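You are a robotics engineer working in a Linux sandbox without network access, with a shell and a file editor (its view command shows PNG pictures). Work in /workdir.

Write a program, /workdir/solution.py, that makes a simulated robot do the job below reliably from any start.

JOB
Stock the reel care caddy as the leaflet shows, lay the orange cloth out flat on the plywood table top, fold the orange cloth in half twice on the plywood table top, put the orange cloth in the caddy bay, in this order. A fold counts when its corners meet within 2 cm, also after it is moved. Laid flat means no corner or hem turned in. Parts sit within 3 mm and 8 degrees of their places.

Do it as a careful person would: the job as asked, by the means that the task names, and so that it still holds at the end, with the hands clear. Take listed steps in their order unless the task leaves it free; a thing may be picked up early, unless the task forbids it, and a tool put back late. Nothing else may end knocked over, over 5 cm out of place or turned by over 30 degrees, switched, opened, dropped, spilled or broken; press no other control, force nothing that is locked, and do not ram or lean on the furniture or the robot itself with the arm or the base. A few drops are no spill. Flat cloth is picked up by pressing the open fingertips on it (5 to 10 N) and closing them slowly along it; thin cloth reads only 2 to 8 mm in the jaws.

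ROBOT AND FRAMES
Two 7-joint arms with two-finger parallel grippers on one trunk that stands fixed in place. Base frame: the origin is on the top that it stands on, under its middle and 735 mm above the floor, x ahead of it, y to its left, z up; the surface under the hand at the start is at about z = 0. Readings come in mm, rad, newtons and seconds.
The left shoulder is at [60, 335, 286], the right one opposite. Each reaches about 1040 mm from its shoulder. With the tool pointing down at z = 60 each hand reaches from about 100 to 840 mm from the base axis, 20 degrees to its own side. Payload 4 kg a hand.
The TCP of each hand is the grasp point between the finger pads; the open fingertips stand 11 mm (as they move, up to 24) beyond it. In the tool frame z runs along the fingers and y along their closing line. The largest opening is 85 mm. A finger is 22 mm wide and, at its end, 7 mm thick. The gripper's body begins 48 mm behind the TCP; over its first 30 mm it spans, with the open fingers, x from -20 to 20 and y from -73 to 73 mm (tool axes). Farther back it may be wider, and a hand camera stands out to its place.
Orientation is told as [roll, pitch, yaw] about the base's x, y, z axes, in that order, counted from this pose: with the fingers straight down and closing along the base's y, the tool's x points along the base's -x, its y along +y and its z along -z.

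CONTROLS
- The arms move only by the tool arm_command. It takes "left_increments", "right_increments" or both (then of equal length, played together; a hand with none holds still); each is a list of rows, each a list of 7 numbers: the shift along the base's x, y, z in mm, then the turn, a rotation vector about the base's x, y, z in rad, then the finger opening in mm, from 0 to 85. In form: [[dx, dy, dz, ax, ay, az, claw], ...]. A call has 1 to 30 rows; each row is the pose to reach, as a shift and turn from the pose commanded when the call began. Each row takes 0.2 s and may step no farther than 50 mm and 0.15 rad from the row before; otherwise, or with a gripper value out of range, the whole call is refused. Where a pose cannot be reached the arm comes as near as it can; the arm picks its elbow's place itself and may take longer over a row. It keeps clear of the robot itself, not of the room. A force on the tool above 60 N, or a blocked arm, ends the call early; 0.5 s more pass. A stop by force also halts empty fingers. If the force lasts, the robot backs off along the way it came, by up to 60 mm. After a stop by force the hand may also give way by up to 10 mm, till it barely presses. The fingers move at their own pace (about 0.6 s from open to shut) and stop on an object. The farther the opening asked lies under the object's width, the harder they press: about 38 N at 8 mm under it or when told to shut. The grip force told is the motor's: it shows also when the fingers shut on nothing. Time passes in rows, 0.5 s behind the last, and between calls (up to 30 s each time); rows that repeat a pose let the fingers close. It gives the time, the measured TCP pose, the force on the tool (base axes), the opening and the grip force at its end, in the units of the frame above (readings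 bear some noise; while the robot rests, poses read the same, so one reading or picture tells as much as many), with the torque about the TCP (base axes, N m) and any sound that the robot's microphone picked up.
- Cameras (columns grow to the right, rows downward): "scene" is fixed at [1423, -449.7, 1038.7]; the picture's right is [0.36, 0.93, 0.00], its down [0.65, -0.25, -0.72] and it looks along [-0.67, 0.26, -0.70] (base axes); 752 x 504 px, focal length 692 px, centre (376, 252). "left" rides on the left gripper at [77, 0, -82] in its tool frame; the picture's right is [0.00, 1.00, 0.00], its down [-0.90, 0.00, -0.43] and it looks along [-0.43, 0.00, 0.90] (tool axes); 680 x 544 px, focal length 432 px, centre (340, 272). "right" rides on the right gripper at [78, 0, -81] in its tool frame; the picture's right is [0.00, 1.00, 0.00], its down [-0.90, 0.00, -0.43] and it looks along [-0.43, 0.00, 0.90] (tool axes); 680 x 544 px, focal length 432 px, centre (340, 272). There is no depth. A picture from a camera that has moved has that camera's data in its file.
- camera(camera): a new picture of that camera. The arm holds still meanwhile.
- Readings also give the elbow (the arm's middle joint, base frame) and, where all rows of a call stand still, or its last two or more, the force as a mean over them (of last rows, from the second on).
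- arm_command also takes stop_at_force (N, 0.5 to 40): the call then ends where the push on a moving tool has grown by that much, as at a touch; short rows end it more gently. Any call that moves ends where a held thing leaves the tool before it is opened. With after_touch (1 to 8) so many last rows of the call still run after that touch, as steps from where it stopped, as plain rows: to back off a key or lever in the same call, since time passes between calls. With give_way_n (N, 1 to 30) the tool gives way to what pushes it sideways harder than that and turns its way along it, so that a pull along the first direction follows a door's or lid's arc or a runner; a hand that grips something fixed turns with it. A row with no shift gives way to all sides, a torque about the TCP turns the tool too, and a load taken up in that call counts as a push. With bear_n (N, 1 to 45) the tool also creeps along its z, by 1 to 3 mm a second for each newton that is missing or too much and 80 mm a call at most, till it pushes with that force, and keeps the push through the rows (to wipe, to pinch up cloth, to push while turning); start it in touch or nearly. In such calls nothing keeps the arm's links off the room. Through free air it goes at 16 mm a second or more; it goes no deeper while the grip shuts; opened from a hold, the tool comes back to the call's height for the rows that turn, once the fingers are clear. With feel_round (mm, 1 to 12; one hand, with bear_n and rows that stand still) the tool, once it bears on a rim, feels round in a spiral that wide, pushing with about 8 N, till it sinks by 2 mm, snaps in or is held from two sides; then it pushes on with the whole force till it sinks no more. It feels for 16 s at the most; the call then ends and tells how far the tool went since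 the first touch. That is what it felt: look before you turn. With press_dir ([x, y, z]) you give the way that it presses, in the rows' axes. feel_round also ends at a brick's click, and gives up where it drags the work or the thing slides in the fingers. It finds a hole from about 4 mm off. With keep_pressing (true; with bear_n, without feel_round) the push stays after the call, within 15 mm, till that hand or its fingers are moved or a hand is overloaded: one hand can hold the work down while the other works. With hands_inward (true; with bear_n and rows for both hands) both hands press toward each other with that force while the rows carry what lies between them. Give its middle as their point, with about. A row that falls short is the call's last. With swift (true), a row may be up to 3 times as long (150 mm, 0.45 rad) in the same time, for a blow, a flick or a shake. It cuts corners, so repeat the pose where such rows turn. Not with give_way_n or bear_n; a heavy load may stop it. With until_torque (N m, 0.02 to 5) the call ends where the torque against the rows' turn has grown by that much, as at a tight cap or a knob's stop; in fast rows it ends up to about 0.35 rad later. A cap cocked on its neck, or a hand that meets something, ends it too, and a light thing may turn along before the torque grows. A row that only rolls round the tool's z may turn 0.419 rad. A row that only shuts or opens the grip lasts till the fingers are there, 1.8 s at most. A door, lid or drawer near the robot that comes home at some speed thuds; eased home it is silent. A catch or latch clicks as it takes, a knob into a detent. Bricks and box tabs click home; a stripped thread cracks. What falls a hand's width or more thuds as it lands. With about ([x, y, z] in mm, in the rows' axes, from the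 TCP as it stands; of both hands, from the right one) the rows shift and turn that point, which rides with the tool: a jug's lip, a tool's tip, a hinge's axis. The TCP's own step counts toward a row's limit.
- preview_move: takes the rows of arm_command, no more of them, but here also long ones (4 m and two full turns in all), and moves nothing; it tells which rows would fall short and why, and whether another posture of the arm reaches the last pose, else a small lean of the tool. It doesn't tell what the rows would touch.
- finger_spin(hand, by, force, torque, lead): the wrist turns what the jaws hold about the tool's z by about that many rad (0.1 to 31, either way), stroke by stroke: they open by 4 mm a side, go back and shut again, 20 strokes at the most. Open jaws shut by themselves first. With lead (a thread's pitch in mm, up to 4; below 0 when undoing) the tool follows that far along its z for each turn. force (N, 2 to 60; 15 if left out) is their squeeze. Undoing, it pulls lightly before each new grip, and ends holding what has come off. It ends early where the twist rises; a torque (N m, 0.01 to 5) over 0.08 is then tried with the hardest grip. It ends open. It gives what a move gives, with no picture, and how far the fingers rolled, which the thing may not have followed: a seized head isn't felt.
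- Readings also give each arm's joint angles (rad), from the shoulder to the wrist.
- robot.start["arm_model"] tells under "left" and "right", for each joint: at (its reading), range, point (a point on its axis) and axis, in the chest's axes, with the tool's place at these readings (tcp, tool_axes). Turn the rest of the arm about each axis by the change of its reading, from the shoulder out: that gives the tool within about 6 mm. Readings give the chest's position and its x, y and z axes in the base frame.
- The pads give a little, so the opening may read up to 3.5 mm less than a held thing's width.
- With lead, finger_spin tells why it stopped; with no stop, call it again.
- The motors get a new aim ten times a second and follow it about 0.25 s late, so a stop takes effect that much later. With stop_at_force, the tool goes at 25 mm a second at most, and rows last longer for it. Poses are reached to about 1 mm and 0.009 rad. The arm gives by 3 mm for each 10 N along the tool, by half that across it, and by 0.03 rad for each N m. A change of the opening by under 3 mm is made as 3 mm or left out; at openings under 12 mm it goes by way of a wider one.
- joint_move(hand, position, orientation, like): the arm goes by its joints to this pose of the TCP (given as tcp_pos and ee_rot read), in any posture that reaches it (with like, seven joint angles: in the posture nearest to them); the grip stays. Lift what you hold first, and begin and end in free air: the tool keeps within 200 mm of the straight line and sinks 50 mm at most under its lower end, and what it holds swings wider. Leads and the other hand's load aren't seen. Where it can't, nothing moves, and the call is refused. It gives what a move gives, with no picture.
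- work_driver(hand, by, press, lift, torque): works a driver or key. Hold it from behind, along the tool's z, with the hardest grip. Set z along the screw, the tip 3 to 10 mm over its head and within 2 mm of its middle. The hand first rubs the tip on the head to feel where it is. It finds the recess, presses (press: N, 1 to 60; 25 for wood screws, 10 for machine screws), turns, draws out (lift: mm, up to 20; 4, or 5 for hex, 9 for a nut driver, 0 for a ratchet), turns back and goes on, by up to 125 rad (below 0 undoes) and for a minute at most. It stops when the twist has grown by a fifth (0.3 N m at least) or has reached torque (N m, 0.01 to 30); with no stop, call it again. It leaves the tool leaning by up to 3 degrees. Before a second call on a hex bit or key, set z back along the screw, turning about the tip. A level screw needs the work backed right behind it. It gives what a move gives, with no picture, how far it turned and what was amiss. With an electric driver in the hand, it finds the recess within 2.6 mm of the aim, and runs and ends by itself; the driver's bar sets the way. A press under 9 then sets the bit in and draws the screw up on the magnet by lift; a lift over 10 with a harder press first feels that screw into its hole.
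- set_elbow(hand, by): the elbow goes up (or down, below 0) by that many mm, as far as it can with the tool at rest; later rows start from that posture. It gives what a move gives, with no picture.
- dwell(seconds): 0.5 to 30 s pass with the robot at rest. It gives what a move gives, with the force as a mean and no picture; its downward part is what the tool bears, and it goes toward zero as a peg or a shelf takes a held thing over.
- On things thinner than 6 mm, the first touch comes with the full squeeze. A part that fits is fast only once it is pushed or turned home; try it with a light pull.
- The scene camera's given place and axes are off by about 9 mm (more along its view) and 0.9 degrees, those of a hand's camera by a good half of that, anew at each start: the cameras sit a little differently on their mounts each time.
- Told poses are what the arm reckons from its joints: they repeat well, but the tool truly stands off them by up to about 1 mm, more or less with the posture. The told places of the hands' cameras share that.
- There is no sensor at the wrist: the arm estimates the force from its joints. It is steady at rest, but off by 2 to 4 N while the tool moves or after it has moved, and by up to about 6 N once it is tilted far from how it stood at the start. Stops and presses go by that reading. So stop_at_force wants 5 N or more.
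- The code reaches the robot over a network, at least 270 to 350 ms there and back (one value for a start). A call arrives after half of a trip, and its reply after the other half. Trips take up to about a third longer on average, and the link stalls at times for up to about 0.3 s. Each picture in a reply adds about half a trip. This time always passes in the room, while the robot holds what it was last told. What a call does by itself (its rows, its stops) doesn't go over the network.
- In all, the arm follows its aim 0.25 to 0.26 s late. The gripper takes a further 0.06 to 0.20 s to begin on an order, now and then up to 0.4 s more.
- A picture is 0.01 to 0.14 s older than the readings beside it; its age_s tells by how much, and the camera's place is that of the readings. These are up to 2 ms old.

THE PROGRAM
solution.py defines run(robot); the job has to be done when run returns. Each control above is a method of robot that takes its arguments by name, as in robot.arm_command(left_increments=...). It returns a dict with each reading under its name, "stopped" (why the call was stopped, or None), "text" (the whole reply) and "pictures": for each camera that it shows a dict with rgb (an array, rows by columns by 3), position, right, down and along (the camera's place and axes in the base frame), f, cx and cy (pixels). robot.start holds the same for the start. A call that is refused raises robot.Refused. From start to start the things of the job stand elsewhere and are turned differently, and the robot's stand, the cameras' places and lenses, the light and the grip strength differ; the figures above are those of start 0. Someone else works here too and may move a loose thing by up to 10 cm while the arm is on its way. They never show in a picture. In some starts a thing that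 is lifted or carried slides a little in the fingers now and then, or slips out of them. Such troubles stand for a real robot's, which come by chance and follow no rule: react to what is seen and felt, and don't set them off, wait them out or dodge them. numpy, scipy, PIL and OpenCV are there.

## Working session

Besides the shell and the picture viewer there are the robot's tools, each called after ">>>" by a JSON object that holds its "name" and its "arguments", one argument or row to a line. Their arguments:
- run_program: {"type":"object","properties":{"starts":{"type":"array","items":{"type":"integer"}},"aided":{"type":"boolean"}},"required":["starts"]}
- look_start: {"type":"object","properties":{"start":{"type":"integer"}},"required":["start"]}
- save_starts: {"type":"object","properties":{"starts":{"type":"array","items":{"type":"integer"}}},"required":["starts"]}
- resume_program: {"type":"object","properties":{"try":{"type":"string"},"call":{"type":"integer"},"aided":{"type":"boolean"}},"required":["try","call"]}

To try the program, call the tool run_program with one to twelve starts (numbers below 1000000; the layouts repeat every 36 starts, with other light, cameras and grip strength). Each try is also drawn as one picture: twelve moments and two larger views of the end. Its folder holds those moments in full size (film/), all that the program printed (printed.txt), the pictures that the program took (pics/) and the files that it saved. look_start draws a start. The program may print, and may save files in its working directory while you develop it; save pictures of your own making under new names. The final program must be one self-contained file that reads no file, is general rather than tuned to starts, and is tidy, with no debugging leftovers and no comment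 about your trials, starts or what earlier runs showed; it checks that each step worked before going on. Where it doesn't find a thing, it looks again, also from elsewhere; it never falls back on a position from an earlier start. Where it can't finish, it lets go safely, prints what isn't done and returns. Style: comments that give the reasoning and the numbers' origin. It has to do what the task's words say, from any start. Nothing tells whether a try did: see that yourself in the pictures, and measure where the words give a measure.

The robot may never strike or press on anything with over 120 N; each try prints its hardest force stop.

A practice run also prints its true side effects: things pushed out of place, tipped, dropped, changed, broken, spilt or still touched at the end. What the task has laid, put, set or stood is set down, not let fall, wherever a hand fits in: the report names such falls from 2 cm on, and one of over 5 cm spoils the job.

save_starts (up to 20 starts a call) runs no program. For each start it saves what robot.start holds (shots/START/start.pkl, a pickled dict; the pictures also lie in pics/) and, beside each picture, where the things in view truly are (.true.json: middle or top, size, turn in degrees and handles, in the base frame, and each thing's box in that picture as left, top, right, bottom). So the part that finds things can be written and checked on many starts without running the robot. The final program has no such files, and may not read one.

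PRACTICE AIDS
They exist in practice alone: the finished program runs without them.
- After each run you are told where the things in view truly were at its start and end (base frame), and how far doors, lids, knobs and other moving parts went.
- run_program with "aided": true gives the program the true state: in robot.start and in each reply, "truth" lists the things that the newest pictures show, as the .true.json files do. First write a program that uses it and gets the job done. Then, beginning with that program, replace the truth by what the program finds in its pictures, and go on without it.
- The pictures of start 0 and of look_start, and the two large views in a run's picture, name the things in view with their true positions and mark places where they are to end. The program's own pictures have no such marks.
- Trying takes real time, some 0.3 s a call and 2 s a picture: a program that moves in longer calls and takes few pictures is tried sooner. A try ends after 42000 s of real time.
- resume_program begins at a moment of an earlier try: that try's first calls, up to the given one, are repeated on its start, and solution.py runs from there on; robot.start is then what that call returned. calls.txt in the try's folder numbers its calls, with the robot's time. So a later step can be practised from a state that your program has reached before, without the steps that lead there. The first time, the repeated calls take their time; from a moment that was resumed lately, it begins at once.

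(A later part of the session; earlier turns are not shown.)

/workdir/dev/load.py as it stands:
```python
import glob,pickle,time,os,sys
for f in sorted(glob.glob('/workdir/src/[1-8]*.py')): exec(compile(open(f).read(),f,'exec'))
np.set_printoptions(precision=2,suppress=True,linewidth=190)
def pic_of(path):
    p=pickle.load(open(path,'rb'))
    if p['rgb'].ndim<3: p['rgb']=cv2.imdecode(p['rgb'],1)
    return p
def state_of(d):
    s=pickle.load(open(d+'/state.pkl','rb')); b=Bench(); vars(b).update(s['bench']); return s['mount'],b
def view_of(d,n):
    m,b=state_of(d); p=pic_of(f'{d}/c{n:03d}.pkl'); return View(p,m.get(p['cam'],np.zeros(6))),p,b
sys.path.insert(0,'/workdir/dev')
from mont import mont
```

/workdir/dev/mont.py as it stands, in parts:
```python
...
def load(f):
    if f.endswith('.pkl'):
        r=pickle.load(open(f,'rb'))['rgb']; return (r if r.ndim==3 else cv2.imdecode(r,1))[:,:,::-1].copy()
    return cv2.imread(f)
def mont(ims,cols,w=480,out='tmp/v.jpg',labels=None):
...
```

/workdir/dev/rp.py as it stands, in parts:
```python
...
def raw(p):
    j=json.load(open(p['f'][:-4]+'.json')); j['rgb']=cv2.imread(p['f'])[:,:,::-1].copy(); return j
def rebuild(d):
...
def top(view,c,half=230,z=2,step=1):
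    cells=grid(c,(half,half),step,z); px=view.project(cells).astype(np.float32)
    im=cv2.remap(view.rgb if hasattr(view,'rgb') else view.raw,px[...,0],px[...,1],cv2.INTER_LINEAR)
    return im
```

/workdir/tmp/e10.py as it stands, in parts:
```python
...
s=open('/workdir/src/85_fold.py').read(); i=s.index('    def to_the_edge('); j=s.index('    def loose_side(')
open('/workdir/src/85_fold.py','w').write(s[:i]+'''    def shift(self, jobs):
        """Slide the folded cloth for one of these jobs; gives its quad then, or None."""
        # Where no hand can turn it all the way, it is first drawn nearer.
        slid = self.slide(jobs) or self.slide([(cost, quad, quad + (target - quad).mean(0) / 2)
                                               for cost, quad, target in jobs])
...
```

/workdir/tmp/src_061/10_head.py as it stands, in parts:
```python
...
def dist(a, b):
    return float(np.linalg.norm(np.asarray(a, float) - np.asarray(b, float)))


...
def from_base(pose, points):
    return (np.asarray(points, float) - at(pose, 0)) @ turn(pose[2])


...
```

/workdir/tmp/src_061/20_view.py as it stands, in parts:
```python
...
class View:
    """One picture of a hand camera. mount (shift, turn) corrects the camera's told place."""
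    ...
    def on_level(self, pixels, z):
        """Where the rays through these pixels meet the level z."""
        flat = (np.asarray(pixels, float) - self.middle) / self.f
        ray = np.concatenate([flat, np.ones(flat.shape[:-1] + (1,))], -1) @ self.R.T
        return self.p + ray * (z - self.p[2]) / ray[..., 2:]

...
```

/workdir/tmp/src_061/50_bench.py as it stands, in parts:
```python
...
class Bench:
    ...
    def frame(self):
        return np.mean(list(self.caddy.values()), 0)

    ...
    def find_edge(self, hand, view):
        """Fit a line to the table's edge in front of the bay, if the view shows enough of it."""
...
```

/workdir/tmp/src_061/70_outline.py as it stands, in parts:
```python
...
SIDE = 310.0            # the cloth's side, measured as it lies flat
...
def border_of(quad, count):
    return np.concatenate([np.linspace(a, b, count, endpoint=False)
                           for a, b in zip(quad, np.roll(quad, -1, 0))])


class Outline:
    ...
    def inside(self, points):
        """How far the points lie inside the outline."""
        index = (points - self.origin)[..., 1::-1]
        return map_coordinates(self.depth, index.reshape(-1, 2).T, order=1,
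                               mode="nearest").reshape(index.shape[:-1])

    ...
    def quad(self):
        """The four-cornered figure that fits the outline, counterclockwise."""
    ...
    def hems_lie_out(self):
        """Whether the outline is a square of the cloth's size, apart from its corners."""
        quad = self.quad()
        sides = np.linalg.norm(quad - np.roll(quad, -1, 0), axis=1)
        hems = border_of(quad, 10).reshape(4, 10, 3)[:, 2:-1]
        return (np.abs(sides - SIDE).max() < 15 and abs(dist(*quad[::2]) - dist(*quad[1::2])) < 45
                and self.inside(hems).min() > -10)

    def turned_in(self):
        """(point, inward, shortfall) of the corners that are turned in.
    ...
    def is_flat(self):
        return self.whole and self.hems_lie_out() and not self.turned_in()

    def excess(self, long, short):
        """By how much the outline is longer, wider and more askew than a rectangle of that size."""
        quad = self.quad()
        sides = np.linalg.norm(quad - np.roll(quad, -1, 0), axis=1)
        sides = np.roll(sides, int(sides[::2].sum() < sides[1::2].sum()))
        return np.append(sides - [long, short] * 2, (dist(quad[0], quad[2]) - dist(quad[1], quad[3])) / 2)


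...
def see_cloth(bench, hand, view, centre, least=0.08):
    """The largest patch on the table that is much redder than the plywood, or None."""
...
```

```bash
cd /workdir; cat > dev/tl.py <<'E'
exec(open('/workdir/dev/rp.py').read())
def timeline(d):
    P,m,b=rebuild(d); out=[]
    # stocking ends with the last low picture
    first=max(k for k,p in enumerate(P) if p['t']<700 and 150<json.load(open(p['f'][:-4]+'.json'))['position'][2]<230 and abs(from_base(b.frame(),json.load(open(p['f'][:-4]+'.json'))['position'])[0])<200 and json.load(open(p['f'][:-4]+'.json'))['position'][2]<225)+1
    k=first
    while k<len(P):
        p=P[k]; v=View(raw(p),m[p['cam']]); z=v.told[0][2]; k+=1
        c=v.on_level(np.array([340,190.]),0)
        if z<300:
            out.append(dict(p,kind='curl',c=c)); continue
        b.find_edge(p['cam'],v)
        ol=see_cloth(b,p['cam'],v,c)
        if ol is None: out.append(dict(p,kind='none',c=c,z=z)); continue
        ol=see_cloth(b,p['cam'],v,ol.centre) or ol
        out.append(dict(p,kind='look',c=ol.centre,z=z,ol=ol))
    return out,m,b
if __name__=='__main__':
  for d in sys.argv[1:]:
    T,m,b=timeline(d); ims=[]; labs=[]; print(d); nc=0
    for e in T:
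        if e['kind']=='curl': nc+=1; continue
        if nc: print('     curls',nc); nc=0
        v=View(raw(e),m[e['cam']]); im=top(v,e['c'],230)[::-1,:,::-1].copy(); s=''
        if e['kind']=='look':
            ol=e['ol']; a=ol.area/SIDE**2
            if a>0.75: s='hems %d flat %d lack %.0f faults %s'%(ol.hems_lie_out(),ol.is_flat(),(dist(*ol.quad()[::2])-dist(*ol.quad()[1::2]))/2,[int(f[2]) for f in ol.turned_in()])
            elif 0.42<a<0.62: s='excess %s dent %.0f'%(ol.excess(SIDE,SIDE/2).round(),ol.inside(border_of(ol.quad(),50)).min())
            elif 0.22<a<0.32: s='excess %s dent %.0f'%(ol.excess(SIDE/2,SIDE/2).round(),ol.inside(border_of(ol.quad(),50)).min())
            print('  #%d t%d z%d a%.2f %s %s %s'%(e['n'],e['t'],e['z'],a,'' if ol.whole else 'PART',e['c'][:2].round(),s))
        else: print('  #%d t%d z%d none'%(e['n'],e['t'],e['z']))
        ims.append(im); labs.append('#%d t%d z%d'%(e['n'],e['t'],e['z']))
    mont(ims,8,230,'tmp/tl_%s.jpg'%d.split('start')[-1],labs)
E
python3 dev/tl.py runs/061_start68 runs/061_start70 runs/061_start71 > tmp/a.txt & python3 dev/tl.py runs/061_start72 runs/061_start78 runs/061_start79 > tmp/b.txt; wait; cat tmp/a.txt tmp/b.txt
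```

```text
runs/061_start68
     curls 1
  #146 t324 z560 a0.25  [865.  98.] excess [ 34.  30.  36. -45.  12.] dent -32
  #165 t376 z559 a0.74  [753. -69.] 
  #183 t426 z559 a0.56 PART [697. -78.] excess [-63.  83.  25.  12. -37.] dent -28
  #185 t429 z599 a0.56  [697. -78.] excess [-48.  81.  20.   3. -35.] dent -26
  #205 t480 z559 a1.00  [793. -65.] hems 1 flat 1 lack 4 faults []
     curls 8
  #228 t529 z559 a0.98  [ 764. -101.] hems 1 flat 1 lack 1 faults []
  #248 t585 z400 a0.51 PART [735. -28.] excess [12.  5.  3. -2.  1.] dent -29
  #250 t588 z599 a0.52  [733. -29.] excess [15.  5.  0. -2.  3.] dent -14
  #252 t591 z559 a0.52  [733. -29.] excess [15.  5.  0. -3. -3.] dent -14
  #270 t638 z559 a0.51  [706. -59.] excess [ -3. -16. -57.  75. -34.] dent -17
  #288 t688 z559 a0.71 PART [708. -64.] 
  #290 t690 z600 a0.72  [708. -66.] 
  #311 t747 z559 a0.97  [ 854. -113.] hems 1 flat 0 lack -13 faults [12]
  #317 t762 z562 a1.00  [ 875. -127.] hems 1 flat 0 lack -5 faults [8]
  #336 t812 z559 a1.01  [777. -47.] hems 1 flat 0 lack -4 faults [6]
  #342 t828 z562 a1.02  [778. -48.] hems 1 flat 1 lack -2 faults []
     curls 8
  #379 t908 z400 a0.52 PART [730. -48.] excess [4. 4. 9. 3. 2.] dent -30
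  #381 t911 z599 a0.53  [728. -51.] excess [ 8.  3.  7.  3. -1.] dent -5
  #389 t930 z359 a0.53 PART [ 695. -259.] excess [10.  4.  7.  3. -1.] dent -3
  #391 t934 z599 a0.52  [ 694. -258.] excess [10.  4.  6.  1. -1.] dent -4
  #402 t965 z319 a0.27  [ 691. -169.] excess [ 9. 11.  7. -8. -5.] dent -8
  #404 t970 z361 none
  #412 t993 z359 a0.26  [ 480. -342.] excess [ 7.  7.  8. -5. -6.] dent -8
  #419 t1010 z558 a0.26  [ 479. -342.] excess [ 6.  5.  6. -7. -5.] dent -8
  #432 t1048 z559 a0.26  [ 475. -347.] excess [ 5. -1.  7. -2.  3.] dent -14
  #447 t1097 z559 a0.27  [750. -52.] excess [ 31. -23.  40.  -6.  17.] dent -18
  #466 t1165 z559 a0.41  [685. -50.] 
  #484 t1216 z560 a0.57  [878. -96.] excess [ 18. 157. -28. -41. -41.] dent -31
  #503 t1270 z560 a0.34  [ 777. -154.] 
  #522 t1333 z560 a0.48  [ 807. -121.] excess [  21.  127. -117.  -35.   26.] dent -34
  #542 t1395 z560 a0.78 PART [738. -93.] hems 0 flat 0 lack -14 faults []
  #544 t1398 z598 a0.79  [738. -96.] hems 0 flat 0 lack -8 faults []
  #562 t1449 z559 a0.76  [734. -41.] hems 0 flat 0 lack -11 faults [16]
  #583 t1511 z560 a1.00  [846.   9.] hems 1 flat 1 lack 5 faults []
     curls 8
  #606 t1563 z560 a0.97  [793. -40.] hems 0 flat 0 lack 2 faults []
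  #608 t1566 z559 a0.97  [793. -40.] hems 0 flat 0 lack 2 faults []
  #627 t1615 z559 a0.95  [767. -52.] hems 0 flat 0 lack -3 faults []
  #646 t1667 z560 a0.95  [769. -45.] hems 0 flat 0 lack 0 faults []
runs/061_start70
     curls 1
  #136 t315 z560 a0.22  [898.  -7.] excess [ 11.  21.  31. -50. -19.] dent -32
  #155 t368 z559 a0.53 PART [708. -53.] excess [-45. -27. -39. 141.  -8.] dent -37
  #157 t370 z598 a0.54  [708. -52.] excess [-43. -33. -37. 147. -10.] dent -36
  #177 t426 z559 a0.86  [808. -81.] hems 0 flat 0 lack 10 faults [17]
  #196 t479 z559 a0.42 PART [ 810. -169.] excess [ 83. -19. -76.  18. -15.] dent -27
  #198 t482 z599 a0.42  [ 809. -167.] 
  #217 t550 z559 a0.55 PART [710. -38.] excess [-63.  23.  -9.  56.  10.] dent -19
  #219 t553 z599 a0.55  [710. -37.] excess [-62.  20.  -7.  61.  12.] dent -19
  #237 t601 z559 a0.99  [791. -80.] hems 1 flat 1 lack -0 faults []
     curls 8
  #274 t680 z399 a0.52 PART [726. -47.] excess [3. 3. 4. 2. 1.] dent -10
  #276 t683 z598 a0.51  [725. -48.] excess [ 6.  2.  1.  2. -2.] dent -8
  #284 t703 z359 a0.52  [ 691. -258.] excess [ 2.  4.  7. -0. -0.] dent -5
  #295 t734 z320 a0.27  [ 688. -174.] excess [ 5.  5.  7.  6. -4.] dent -10
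  #297 t739 z361 none
  #305 t762 z359 a0.27  [ 478. -340.] excess [ 6.  4.  6.  6. -3.] dent -8
  #312 t779 z559 a0.27  [ 477. -340.] excess [ 5.  3.  4.  4. -3.] dent -7
  #327 t820 z559 a0.25  [ 488. -336.] excess [18. -8. -5. -3.  4.] dent -14
  #342 t869 z558 a0.26  [735. -36.] excess [ 36.  -1.  32. -39. -18.] dent -20
  #353 t903 z559 a0.25  [734. -33.] excess [ 28.  10.  61. -45. -36.] dent -25
  #372 t965 z559 a0.35  [ 777. -183.] 
  #392 t1033 z559 a0.31  [654. -35.] excess [152. -63. 118.  20. -63.] dent -50
  #411 t1086 z560 a0.67 PART [ 861. -105.] 
  #413 t1089 z599 a0.67  [ 861. -104.] 
  #433 t1144 z559 a0.71  [766. -48.] 
  #451 t1201 z559 a0.65 PART [719. -73.] 
  #453 t1204 z599 a0.66  [719. -77.] 
  #472 t1256 z559 a0.86  [806. -84.] hems 0 flat 0 lack -2 faults [16, 16]
  #491 t1312 z560 a0.96  [804. -79.] hems 1 flat 0 lack -19 faults [13, 14]
  #500 t1336 z563 a1.00  [778. -95.] hems 1 flat 0 lack -9 faults [14]
  #505 t1348 z559 a1.00  [ 752. -115.] hems 1 flat 0 lack -9 faults [14]
  #519 t1403 z559 a0.84  [780. -62.] hems 0 flat 0 lack 10 faults []
  #537 t1452 z559 a0.99  [779. -43.] hems 1 flat 0 lack -7 faults [11]
  #543 t1468 z562 a1.00  [780. -44.] hems 1 flat 1 lack -5 faults []
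  #550 t1487 z559 a1.02  [774. -37.] hems 1 flat 1 lack -2 faults []
     curls 8
  #568 t1520 z559 a1.02  [774. -37.] hems 1 flat 1 lack -2 faults []
  #583 t1569 z559 a0.82  [800. -64.] hems 0 flat 0 lack -0 faults [10, 17]
  #589 t1583 z559 a0.84 PART [780. -88.] hems 0 flat 0 lack -6 faults [20]
  #591 t1586 z599 a0.84  [780. -88.] hems 0 flat 0 lack -6 faults [20]
  #610 t1636 z559 a1.02  [785. -52.] hems 1 flat 1 lack -2 faults []
     curls 8
  #655 t1741 z400 a0.51  [ 817. -187.] excess [ 4. -2. 10.  2. -2.] dent -6
  #662 t1756 z359 a0.51 PART [ 696. -255.] excess [ 9. -2.  2.  2.  4.] dent -8
  #664 t1760 z599 a0.51  [ 695. -255.] excess [ 7. -3.  2.  1.  5.] dent -8
  #671 t1774 z358 a0.51  [ 697. -259.] excess [ 6. -2. -0.  2.  3.] dent -6
  #682 t1806 z319 a0.27  [ 700. -173.] excess [ 6. -6.  5. 11.  1.] dent -7
  #684 t1811 z360 none
  #693 t1839 z358 a0.27  [ 339. -337.] excess [ 7. -1.  7.  6. -2.] dent -7
runs/061_start71
     curls 1
  #148 t327 z559 a0.21  [887.  13.] 
  #167 t379 z559 a0.54  [730. -87.] excess [-10.  20. -82.  71.   3.] dent -11
  #191 t446 z559 a0.73  [ 793. -108.] 
  #209 t494 z560 a0.72  [743. -65.] 
  #228 t544 z559 a0.87  [812. -65.] hems 0 flat 0 lack 8 faults [34, 15, 15]
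  #250 t611 z559 a0.74 PART [723. -71.] 
  #252 t614 z600 a0.74  [723. -72.] 
  #271 t666 z560 a0.81  [800. -66.] hems 0 flat 0 lack -5 faults [17]
  #292 t721 z559 a0.85  [774. -58.] hems 0 flat 0 lack 1 faults [16, 9]
  #313 t778 z559 a0.92 PART [787. -79.] hems 0 flat 0 lack -24 faults [18, 2]
  #315 t780 z599 a0.92  [787. -80.] hems 0 flat 0 lack -24 faults [17, 2]
  #333 t833 z559 a0.81  [772. -70.] hems 0 flat 0 lack 13 faults [-2, 12]
  #352 t889 z560 a0.85 PART [747. -66.] hems 0 flat 0 lack -5 faults [19]
  #354 t891 z599 a0.85  [747. -66.] hems 0 flat 0 lack -2 faults [-2, 19]
  #373 t944 z559 a0.90  [810. -59.] hems 0 flat 0 lack 7 faults [12, 15]
  #391 t997 z558 a0.93  [754. -70.] hems 0 flat 0 lack -6 faults [17, 26]
  #406 t1048 z559 a0.78  [806. -76.] hems 0 flat 0 lack 3 faults [18, 23]
  #424 t1097 z559 a0.98  [767. -56.] hems 0 flat 0 lack -9 faults [13, 14]
  #443 t1152 z560 a1.00 PART [796. -81.] hems 1 flat 0 lack -10 faults [10, 20]
  #445 t1155 z599 a0.99  [797. -81.] hems 1 flat 0 lack -11 faults [10, 20]
  #454 t1181 z561 a1.02 PART [818. -98.] hems 1 flat 0 lack -1 faults [13, 12]
  #456 t1184 z599 a1.02  [817. -98.] hems 1 flat 0 lack -2 faults [13, 12]
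  #470 t1228 z560 a0.87  [807. -67.] hems 0 flat 0 lack -16 faults [12]
  #476 t1242 z559 a0.90  [810. -66.] hems 0 flat 0 lack -6 faults []
  #494 t1289 z559 a1.00 PART [760. -90.] hems 1 flat 0 lack 5 faults [10]
  #496 t1292 z599 a1.00  [761. -90.] hems 1 flat 0 lack 4 faults [10]
  #502 t1309 z559 a1.01  [762. -88.] hems 1 flat 1 lack -0 faults []
     curls 8
  #520 t1343 z559 a1.01  [762. -89.] hems 1 flat 1 lack 0 faults []
  #534 t1388 z559 a0.83  [803. -75.] hems 0 flat 0 lack -0 faults [12]
  #540 t1404 z560 a0.83  [803. -74.] hems 0 flat 0 lack -1 faults [12]
  #558 t1453 z559 a0.90  [773. -78.] hems 0 flat 0 lack 4 faults [5]
  #576 t1503 z559 a0.90  [769. -71.] hems 0 flat 0 lack 3 faults [8, 5]
  #594 t1557 z559 a0.86  [773. -77.] hems 0 flat 0 lack 5 faults [3, 1]
  #613 t1609 z558 a0.89  [771. -72.] hems 0 flat 0 lack 3 faults [8]
runs/061_start72
     curls 1
  #164 t371 z559 a0.28  [912. 101.] excess [ 59.  38.  35. -53.  -6.] dent -32
  #183 t423 z559 a0.52  [712. -68.] excess [-75. -20.  -9. 136.  27.] dent -29
  #204 t484 z559 a0.91  [ 759. -126.] hems 0 flat 0 lack 17 faults [18]
  #222 t540 z559 a1.00  [771. -49.] hems 1 flat 1 lack -5 faults []
  #229 t560 z559 a1.02  [771. -49.] hems 1 flat 1 lack -0 faults []
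     curls 8
  #265 t638 z399 a0.52 PART [728. -48.] excess [ 6.  3.  6.  5. -1.] dent -19
  #267 t641 z599 a0.52  [728. -49.] excess [ 7.  2.  5.  4. -0.] dent -6
  #275 t660 z359 a0.53  [ 690. -252.] excess [ 7.  4.  9.  3. -1.] dent -5
  #282 t674 z359 a0.52  [ 688. -259.] excess [ 2.  3. 10.  3. -3.] dent -3
  #293 t705 z320 a0.27  [ 688. -171.] excess [ 4.  6. 10.  7. -2.] dent -9
  #295 t710 z360 a0.09 PART [572. 215.] 
  #303 t733 z359 a0.27  [ 478. -340.] excess [ 4.  6.  9.  7. -3.] dent -8
  #310 t751 z559 a0.27  [ 478. -341.] excess [ 5.  2.  5.  7. -3.] dent -8
  #322 t785 z559 a0.25  [ 479. -347.] excess [ 5.  3. -4. -7.  5.] dent -10
  #337 t830 z558 a0.36  [811. -54.] 
  #357 t889 z559 a0.52  [687. -57.] excess [-24.  20.  -9.  14.  17.] dent -19
  #375 t939 z559 a0.91  [794. -82.] hems 0 flat 0 lack -11 faults []
  #393 t989 z558 a0.92  [777. -59.] hems 0 flat 0 lack 4 faults []
  #411 t1040 z560 a0.93  [772. -51.] hems 0 flat 0 lack -7 faults [-4]
  #429 t1092 z559 a1.01  [778. -37.] hems 1 flat 1 lack 3 faults []
     curls 8
  #452 t1140 z559 a1.02 PART [774. -36.] hems 1 flat 0 lack 2 faults []
  #454 t1143 z599 a1.01  [774. -36.] hems 1 flat 1 lack 2 faults []
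  #478 t1208 z399 a0.52  [ 836. -153.] excess [ 3.  4. 11.  1. -1.] dent -6
  #488 t1231 z359 a0.52 PART [ 688. -257.] excess [10.  1.  1.  5.  3.] dent -4
  #490 t1234 z599 a0.52  [ 688. -256.] excess [10.  1.  0.  3.  3.] dent -6
  #497 t1252 z359 a0.52 PART [ 700. -204.] excess [ 9. -3.  8.  7. -3.] dent -15
  #499 t1255 z599 a0.52  [ 699. -205.] excess [ 9.  1.  6.  3. -1.] dent -4
  #506 t1270 z359 a0.53  [ 685. -256.] excess [7. 2. 6. 5. 1.] dent -2
  #517 t1302 z319 a0.28  [ 687. -171.] excess [ 6.  6.  9.  6. -2.] dent -7
  #519 t1307 z360 none
  #527 t1331 z358 a0.27  [ 428. -339.] excess [ 5.  5.  6.  4. -1.] dent -5
  #534 t1350 z559 a0.26  [ 428. -339.] excess [3. 3. 5. 3. 2.] dent -5
  #555 t1416 z559 a0.42  [ 748. -114.] 
  #568 t1458 z559 a0.42  [ 739. -112.] 
  #585 t1507 z559 a0.28  [798. -32.] excess [ 114. -139.  160.   30.   25.] dent -35
  #603 t1570 z559 a0.63  [716. -32.] 
  #622 t1623 z560 a1.00  [791. -67.] hems 1 flat 1 lack -4 faults []
     curls 8
  #658 t1704 z399 a0.52 PART [728. -43.] excess [ 5.  0. 10.  4. -3.] dent -13
  #660 t1707 z599 a0.52  [728. -44.] excess [ 5. -0.  9.  3. -3.] dent -6
  #668 t1727 z359 a0.52  [ 686. -256.] excess [ 3.  1. 12.  3.  2.] dent -6
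  #679 t1758 z320 a0.27  [ 685. -174.] excess [ 5. -0.  7. 11.  2.] dent -9
  #681 t1763 z359 a0.09 PART [569. 212.] 
  #689 t1786 z358 a0.26  [ 485. -344.] excess [ 6.  7.  3. -1.  4.] dent -7
  #696 t1805 z559 a0.26  [ 484. -344.] excess [ 6.  6.  2. -3.  4.] dent -7
runs/061_start78
     curls 1
  #136 t309 z559 a0.22  [917.  54.] excess [ 41.  33.  12. -64.  -9.] dent -37
  #164 t378 z559 a0.59  [739. -54.] excess [-110.   52.   -5.  109.    2.] dent -22
  #187 t440 z560 a0.90  [801. -76.] hems 0 flat 0 lack 1 faults [7]
  #206 t492 z559 a0.92  [780. -53.] hems 0 flat 0 lack -19 faults []
  #226 t548 z559 a0.89  [789. -83.] hems 0 flat 0 lack 9 faults [12]
  #246 t601 z559 a0.82  [775. -22.] hems 0 flat 0 lack 4 faults [12]
  #267 t658 z560 a0.87  [791. -62.] hems 0 flat 0 lack -18 faults [14, 11]
  #286 t718 z559 a0.74  [819. -97.] 
  #313 t790 z559 a0.35  [767.  78.] 
  #332 t853 z560 a0.38 PART [651. -92.] 
  #334 t856 z599 a0.38  [652. -92.] 
  #355 t926 z559 a0.72  [843. -60.] 
  #375 t978 z559 a0.82  [754. -60.] hems 0 flat 0 lack -17 faults [14, 18, 29]
  #394 t1033 z560 a0.80  [747. -78.] hems 0 flat 0 lack -37 faults [8, 30, 28]
  #408 t1071 z559 a0.80  [743. -83.] hems 0 flat 0 lack -42 faults [27, 28]
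  #423 t1113 z559 a0.43  [ 842. -131.] excess [ -24.   84. -113.   48.  -84.] dent -36
  #445 t1176 z559 a0.52  [718. -75.] excess [-165.   34.  149.  113.  -28.] dent -46
  #466 t1232 z559 a0.49  [729. -97.] excess [-129.    2.  156.  101.  -36.] dent -50
  #478 t1266 z559 a0.50  [727. -94.] excess [-138.   17.  150.   91.  -26.] dent -44
  #493 t1315 z559 a0.38  [801. -59.] 
  #512 t1374 z560 a0.34  [772.  65.] 
  #531 t1443 z559 a0.44 PART [ 675. -120.] excess [ 53. -61. -52.  77.  72.] dent -29
  #533 t1446 z599 a0.45  [ 675. -127.] excess [107. -61. -66.  77.  46.] dent -29
  #543 t1473 z559 a0.44  [ 680. -134.] excess [ 98. -64. -78.  92. -74.] dent -36
runs/061_start79
     curls 3
  #136 t309 z439 none
  #138 t313 z560 a0.27  [897.   1.] excess [55. 22. -9.  4. 17.] dent -31
  #159 t373 z559 a0.49  [ 765. -217.] excess [-21. 132. -84. -38.   5.] dent -26
  #179 t436 z559 a0.44  [887. -86.] excess [ -28. -131.   70.  158.  -69.] dent -31
  #201 t499 z559 a0.73  [755. -44.] 
  #221 t557 z559 a0.96  [790. -79.] hems 0 flat 0 lack -9 faults []
  #239 t612 z559 a0.99  [777. -50.] hems 1 flat 1 lack -2 faults []
     curls 8
  #262 t658 z559 a0.98  [766. -56.] hems 0 flat 0 lack 3 faults []
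  #264 t661 z558 a0.98  [766. -56.] hems 0 flat 0 lack 2 faults []
  #282 t709 z558 a0.99  [779. -54.] hems 0 flat 0 lack -7 faults []
  #302 t764 z559 a0.98  [797. -77.] hems 1 flat 1 lack -3 faults []
     curls 8
  #325 t813 z559 a1.01  [781. -81.] hems 1 flat 1 lack 0 faults []
  #349 t877 z399 a0.51  [ 802. -149.] excess [ 12. -10.   6.   3.  -5.] dent -9
  #358 t896 z358 a0.52 PART [ 689. -253.] excess [13.  7. -1. -1.  6.] dent -12
  #360 t900 z598 a0.52  [ 688. -255.] excess [13. 10. -0. -3.  7.] dent -8
  #367 t914 z358 a0.52 PART [ 692. -257.] excess [ 7. 10. -2. -3.  5.] dent -4
  #369 t917 z599 a0.52  [ 691. -257.] excess [ 7. 11. -2. -4.  5.] dent -3
  #380 t950 z319 a0.28  [ 700. -167.] excess [ 2. 13. 21.  3. -8.] dent -16
  #382 t953 z558 a0.27  [ 700. -167.] excess [  2.  10.  17.   3. -11.] dent -12
  #402 t1017 z559 a0.58 PART [847. -43.] excess [  12.  122. -127.   48.    8.] dent -20
  #404 t1019 z599 a0.59  [847. -43.] excess [   9.  142. -103.   11.   11.] dent -15
  #424 t1071 z559 a0.73  [735. -40.] 
  #446 t1134 z559 a0.90  [772. -49.] hems 0 flat 0 lack -1 faults [20]
  #464 t1185 z559 a0.91  [760. -56.] hems 0 flat 0 lack 9 faults [15]
  #483 t1238 z559 a0.98 PART [799. -83.] hems 0 flat 0 lack 5 faults [12]
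  #485 t1241 z599 a0.98  [799. -83.] hems 0 flat 0 lack 5 faults [13]
  #503 t1289 z558 a0.98  [761. -63.] hems 0 flat 0 lack -4 faults [13]
  #517 t1334 z558 a0.83  [802. -64.] hems 0 flat 0 lack -2 faults []
  #523 t1348 z558 a0.84  [793. -74.] hems 0 flat 0 lack -2 faults [9]
  #542 t1397 z559 a1.00  [774. -47.] hems 1 flat 1 lack 0 faults []
     curls 8
  #560 t1429 z559 a1.00  [774. -47.] hems 1 flat 1 lack 0 faults []
  #574 t1475 z559 a0.85  [807. -71.] hems 0 flat 0 lack 10 faults [14]
  #592 t1523 z558 a0.98  [772. -50.] hems 1 flat 0 lack 2 faults [9]
  #598 t1539 z562 a0.99  [772. -51.] hems 1 flat 1 lack -1 faults []
     curls 8
  #635 t1623 z400 a0.52 PART [728. -29.] excess [ 4.  2.  6.  5. -0.] dent -22
  #637 t1626 z598 a0.52  [727. -30.] excess [5. 1. 4. 5. 1.] dent -9
  #648 t1662 z358 a0.51  [ 732. -254.] excess [ 4.  3.  7. -2. -4.] dent -11
  #655 t1675 z358 a0.50  [ 698. -258.] excess [ 16.   6. -17.   0.  13.] dent -11
  #662 t1691 z359 a0.51 PART [ 706. -193.] excess [ 9. -4.  7.  4. -2.] dent -23
  #664 t1694 z597 a0.52  [ 703. -196.] excess [9. 1. 4. 0. 0.] dent -10
  #671 t1709 z358 a0.52  [ 691. -260.] excess [ 9.  4.  4. -1.  2.] dent -9
  #682 t1740 z319 a0.28  [ 694. -170.] excess [ 5.  4. 12.  8. -5.] dent -11
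  #684 t1745 z360 none
  #693 t1771 z357 a0.27  [ 331. -336.] excess [ 5.  1.  9.  8. -5.] dent -9
```

View /workdir/tmp/tl_71.jpg

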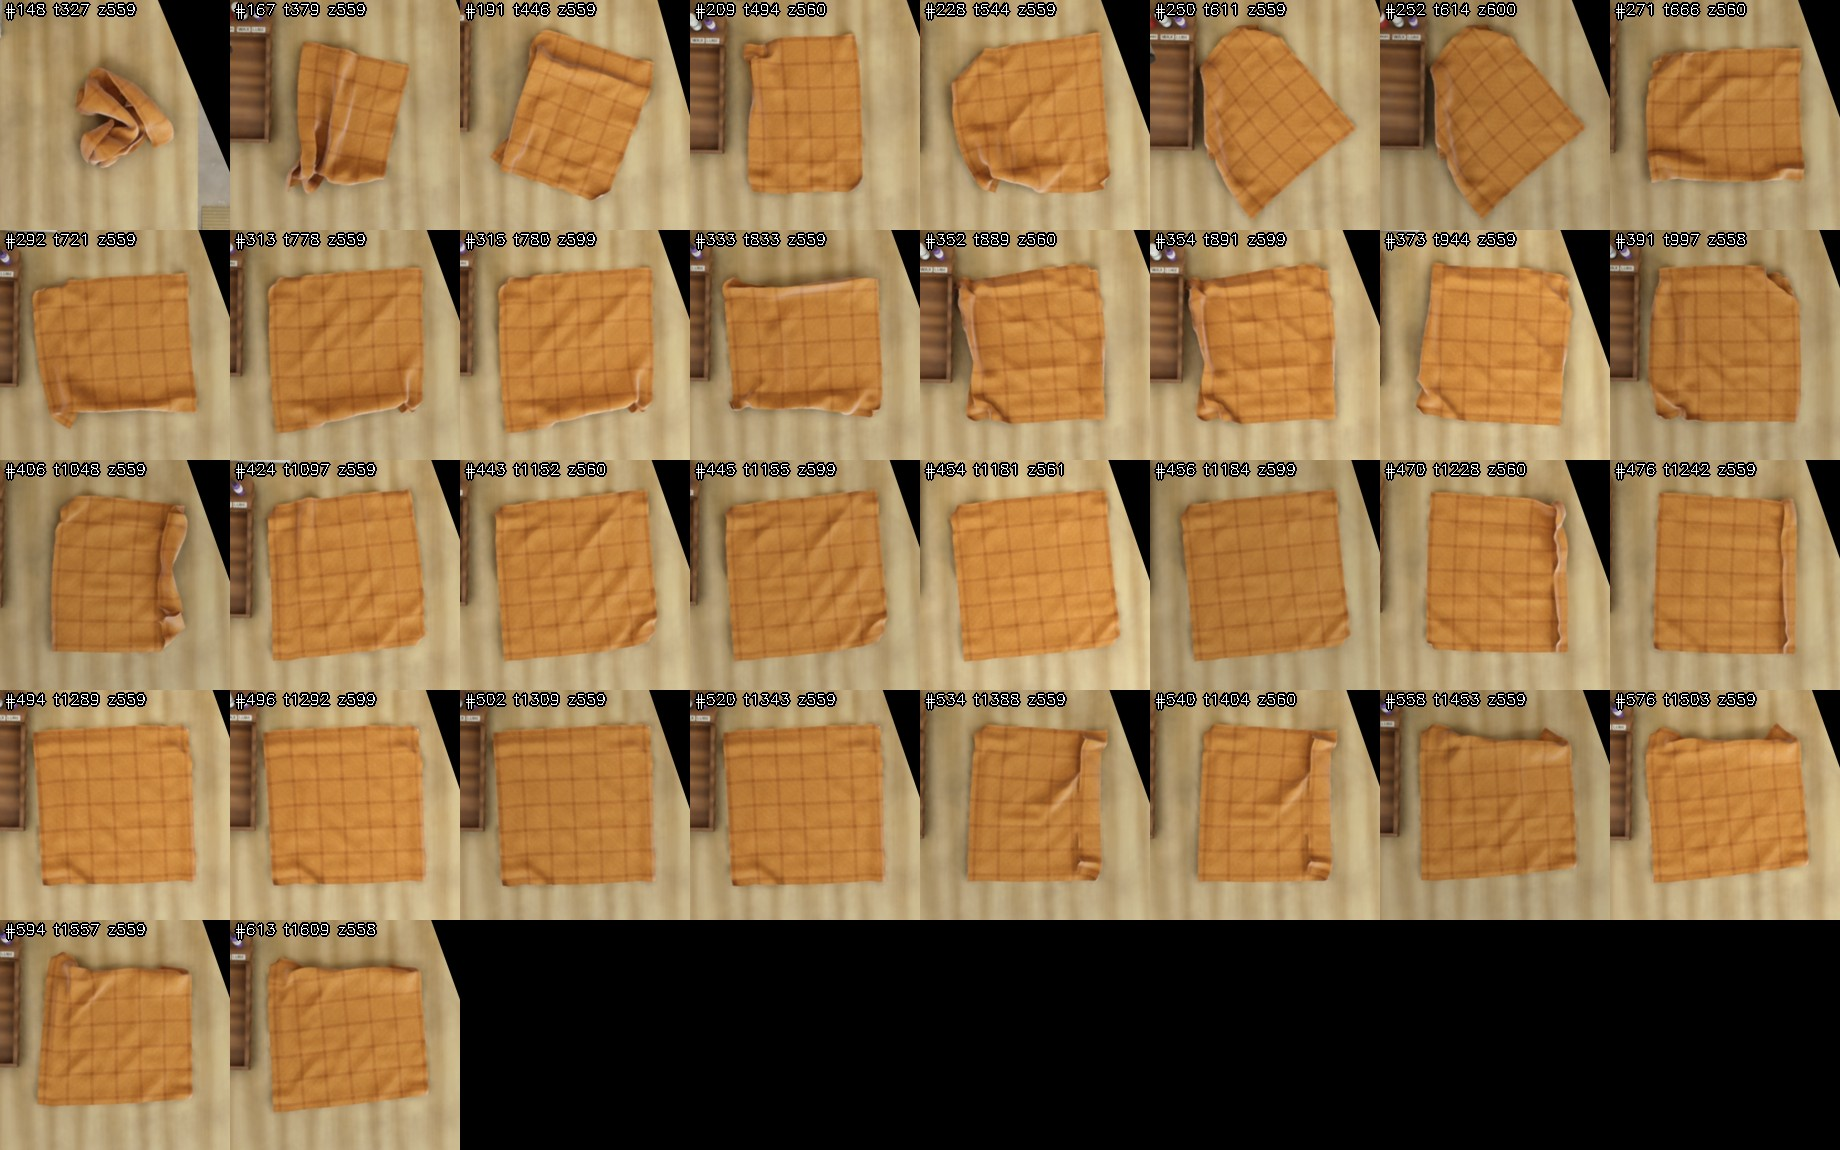

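View /workdir/tmp/tl_78.jpg

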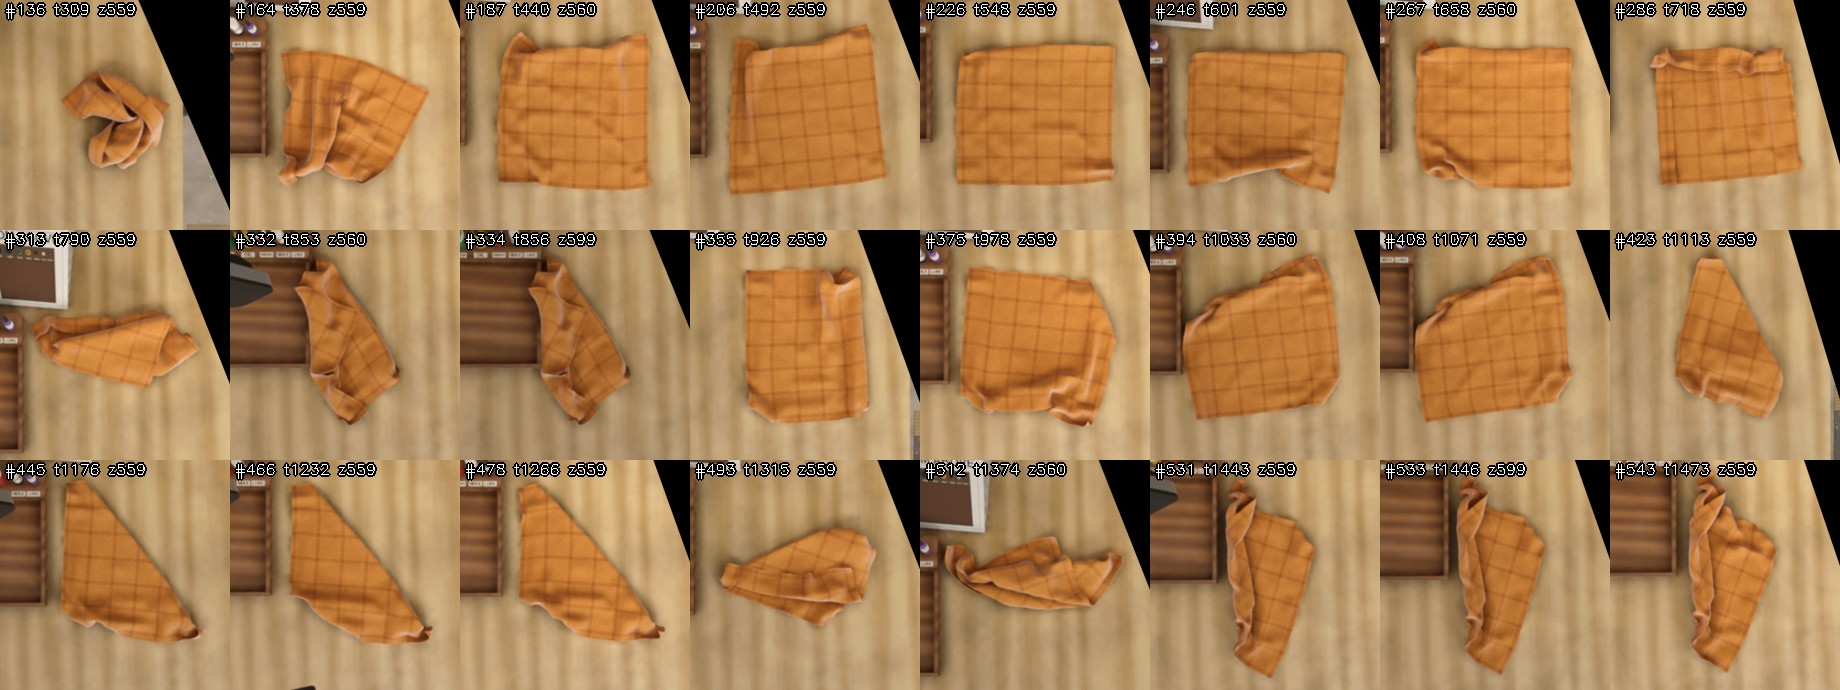

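```bash
cd /workdir; wc -l src/*.py; cat src/82_spread.py
```

```text
    81 src/10_head.py
    52 src/20_view.py
   186 src/25_arms.py
   136 src/30_caddy.py
   260 src/40_parts.py
   345 src/50_bench.py
   361 src/60_stock.py
   160 src/70_outline.py
   384 src/75_plan.py
   198 src/77_edge.py
   176 src/80_handling.py
   201 src/82_spread.py
   179 src/85_fold.py
    43 src/90_run.py
  2762 total
# ----------------------------------------------------------------- spreading the cloth

# No new attempt is begun after so many seconds on the robot's clock, or on the computer's.
PATIENCE, WALL_PATIENCE = 7200.0, 12000.0


class Spreading(Handling):
    """Lays the cloth out flat, where it can be taken up for the first fold."""

    def __init__(self, rig, bench):
        super().__init__(rig, bench)
        self.doubled = False  # whether it lies bent back along the line that it last hung from
        self.chance = np.random.default_rng(0)   # so that a choice that fails isn't repeated

        def next_pinch(lane, flip):
            # It is best taken by the opposite hem next; above all if it was turned over, which
            # leaves the held hem doubled.
            costs = [least_cost(hem_pinches(bench, hem), 8) for hem in each_hem(laid_quad(lane, SPREAD))]
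            return costs[2] if flip else 0.4 * costs[2] + 0.6 * min(costs)

        self.lanes = Lanes(bench, SPREAD, next_pinch)

    def stretch(self, hold, widest):
        """Move the hands apart till the cloth between them is taut, but no wider than that."""
        rig, along = self.rig, toward(hold.heading)
        for _ in range(8):
            hold.span = widest
            rig.move({hand: [pose] for hand, pose in hold.poses(hold.middle, hold.heading, 0).items()},
                     22, stop_at_force=6)
            hold.span = dist(*(fingertip(rig.pose(hand)) for hand in HANDS))
            pull = (rig.force("left") - rig.force("right")) @ along / 2
            if pull > 2.5 or hold.span > widest - 5 or not all(map(self.holding, HANDS)):
                break
        hold.span -= 4 + 2 * max(pull, 0)   # the arms give by about 1 mm a newton each

    def lay(self, hold, way, lane):
        """Follow the way that Hold.way_to gave, or its end; its last five places are the lane."""
        self.carry(hold, way[:-4])
        self.lower(hold, way[-4:-2] if self.doubled else way[-4:])
        self.spot, self.held = laid_quad(lane, SPREAD).mean(0), lane

    def was_held(self, point):
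        """Whether the cloth has just hung from the hem that lies there."""
        return self.held is not None and (point - self.held.middle) @ self.held.trail < 70

    def staleness(self, a, b):
        """What speaks against these tips because the cloth has just hung from them."""
        near = sum(self.was_held(tip.point) for tip in (a, b))
        return 0.8 * near if self.doubled else 0.6 * (near == 2)

    def lane_for(self, hold, flip):
        return self.lanes.best(hold, flip, lambda lane: 8 * abs(hold.turns_over(lane) - (2 * flip - 1)))

    def spread_plans(self, outline, flip):
        """Ways to hang the cloth from two tips, best first: neighbouring true corners are best.
        It is to be laid with its other face up if flip."""
        pairs, plans = [], []
        for a, b in itertools.combinations(outline.corners(), 2):
            apart = dist(a.point, b.point) / SIDE
            merit = (a.score + b.score + 0.7 * min(apart, 1) - 8 * max(apart - 1.03, 0)
                     - 3 * max(0.85 * np.sqrt(outline.area) / SIDE - apart, 0))
            if apart > 0.4:
                merit += self.chance.normal(0, 0.07) - self.staleness(a, b) * (not flip)
                pairs.append((-merit, a, b))
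        for flaw, a, b in cheapest(pairs):
            if flaw + 0.15 > least_cost(plans, np.inf):
                break
            ends = [corner_spots(outline, tip, mate.point, PINCH_INSET) for tip, mate in ((a, b), (b, a))]
            for cost, poses in pinch_pairs(self.bench, ends, 2):
                hold = HemHold(poses, outline.centre)
                hold.span = max(hold.span - PINCH, SPREAD.span)
                extra, lane, way = self.lane_for(hold, flip)
                if lane:
                    plans.append((flaw + 0.1 * cost + 0.05 * extra, poses, lane, way))
        return cheapest(plans)

    def spread(self, outline, flip):
        """Hang the cloth from two pinches, stretch it and lay it down."""
        plans = self.spread_plans(outline, flip)
        if not plans:
            self.drag(outline)
            return
        _, poses, lane, way = plans[0]
        hold = self.pinch(poses, functools.partial(HemHold, centre=outline.centre))
        if hold is None:
            return

        def fits(places):   # with the span that they have now; the arm's balls are 8 mm too large
            return hold.can_follow(self.bench, places, -8)

        if hold.span < SPREAD.span - 20 or not fits(way):   # it was planned for hands that far apart
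            pinched, hold.middle = {hand: [self.rig.pose(hand)] for hand in HANDS}, way[0][0]
            self.stretch(hold, max(hold.span, SPREAD.span))
            if hold.span < SPREAD.span - 20 or not fits(way):
                _, lane, way = self.lane_for(hold, flip)
            if lane is None:
                self.rig.move(pinched, 22)
                self.smooth_out(HANDS)
                self.drag(self.look())
                return
        easiest = min(range(2, len(way) - 4), key=lambda k: max(
            dist(way[k][0], shoulder) for shoulder in SHOULDER.values()))
        self.carry(hold, way[:easiest + 1])
        safe, sides = hold.span, np.outer([-1, 1], toward(lane.heading))
        if all(map(self.holding, HANDS)):
            self.stretch(hold, 1.3 * SIDE)
        # Held by opposite corners it is wider than planned; it must then sag to fit the lane.
        while hold.span > SPREAD.span + 40 and self.bench.cloth_room(
                lane.middle + sides * (hold.span / 2 + 50)).min() < 15:
            hold.span -= 30
        while hold.span != safe and not fits(way[easiest:]):
            hold.span = max(hold.span - 15, safe)
        self.doubled = hold.turns_over(lane) >= 0.5
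        self.lay(hold, way[easiest:], lane)
        if self.doubled:
            self.let_slip(hold, lane)
        else:
            self.smooth_out(HANDS)

    def let_slip(self, hold, lane):
        """Let go of a hem that is bent back over the cloth, so that it falls forward."""
        path = (45, 30, 0), (35, 26, 24), (20, 20, 24), (-10, 14, 24), (-10, 90, 24)
        stations = [(hold.poses(lane.middle + lane.trail * back + UP * up, hold.heading, 0), opening)
                    for back, up, opening in path]
        self.rig.move({hand: [changed(poses[hand], opening=opening) for poses, opening in stations]
                       for hand in HANDS}, 12)

    def drag(self, outline):
        """With one hand, hang the cloth from a tip and lay it where both arms reach it."""
        options = [(cost - 3 * corner.score, hand, pose) for corner in outline.corners() for hand in HANDS
                   for cost, pose in pinch_poses(self.bench, hand, corner_spots(
                       outline, corner, outline.centre, 15))[:2]]
        for _, hand, pose in cheapest(options, 8):
            _, lane, way = self.lanes.best(Hold({hand: pose}), False)
            if lane:
                hold, self.doubled = self.pinch({hand: pose}), False
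                if hold:
                    self.lay(hold, way, lane)
                    self.withdraw([hand], PINCH)
                return
        raise Trouble("the cloth lies where no hand can pinch it")

    def sweep(self, corner, inward, shortfall):
        """Brush a corner outward. A tip that only stands up is then pressed flat; on a corner
        that is tucked under, that would set the crease."""
        self.stroke(at(corner + inward * (2 * shortfall + 30), 6), at(corner + inward * 9, 4),
                    -4 * inward if shortfall < 14 else None)

    def faults(self, outline):
        """The corners that are turned in, of cloth that is open enough to tell them."""
        if self.doubled and outline.area > 0.78 * SIDE ** 2:
            return [fault for fault in outline.turned_in() if not self.was_held(fault[0])]
        return outline.turned_in() if outline.hems_lie_out() else []

    def tidy(self, outline):
        """Brush out the corners that are turned in, while that helps; gives the outline then."""
        earlier = np.inf
        while True:
            faults = self.faults(outline)
            total = sum(shortfall + 10 for *_, shortfall in faults)
            if not 0 < total < earlier - 6:
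                return outline
            for fault in faults:
                self.sweep(*fault)
            outline, earlier = self.look(), total

    def square_up(self, outline):
        """Cloth stays askew as it was laid, and its halves would lie apart by as much when it is
        folded. So pull its shorter diagonal out; gives the outline then."""
        quad = min(each_hem(outline.quad()), key=lambda rolled: dist(*rolled[::2]))
        along, lack = unit(quad[2] - quad[0]), (dist(*quad[1::2]) - dist(*quad[::2])) / 2
        closings = heading(along) + np.radians([0, 45, 90, 135])
        ends = [[Spot(0, at(corner, 0) + way * 48, closing) for closing in closings]
                for corner, way in ((quad[0], along), (quad[2], -along))]
        pairs = pinch_pairs(self.bench, ends, 1) if lack > 4 else []
        if not (pairs and self.touch_down(pairs[0][1])):
            return outline
        # The first 4 mm go into the arm's give.
        self.bear({hand: (PINCH, along * np.sign(along @ (pose[:3] - outline.centre)) * (lack / 2 + 4))
                   for hand, pose in pairs[0][1].items()}, 5, 4)
        self.withdraw(HANDS, PINCH)
        return self.look()

    def flatten(self):
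        """Spread the cloth till it lies flat; gives its outline then."""
        misses = 0
        while self.rig.read["clock"] < PATIENCE and time.monotonic() - self.rig.begun < WALL_PATIENCE:
            outline = self.tidy(self.look())
            if outline.is_flat():
                outline = self.square_up(outline)
            if outline.is_flat():
                return outline
            # What brushing doesn't turn out is tucked under. A tuck may fall open as it hangs;
            # a small one that hasn't done so keeps its crease, and must be brought to the top.
            creased = any(shortfall < 22 and not self.was_held(point)
                          for point, _, shortfall in self.faults(outline))
            misses = 0 if self.doubled else misses + (outline.area > 0.86 * SIDE ** 2)
            self.spread(outline, not self.doubled and (creased or misses > 3))
        raise Trouble("no attempt has passed its checks in time")
```

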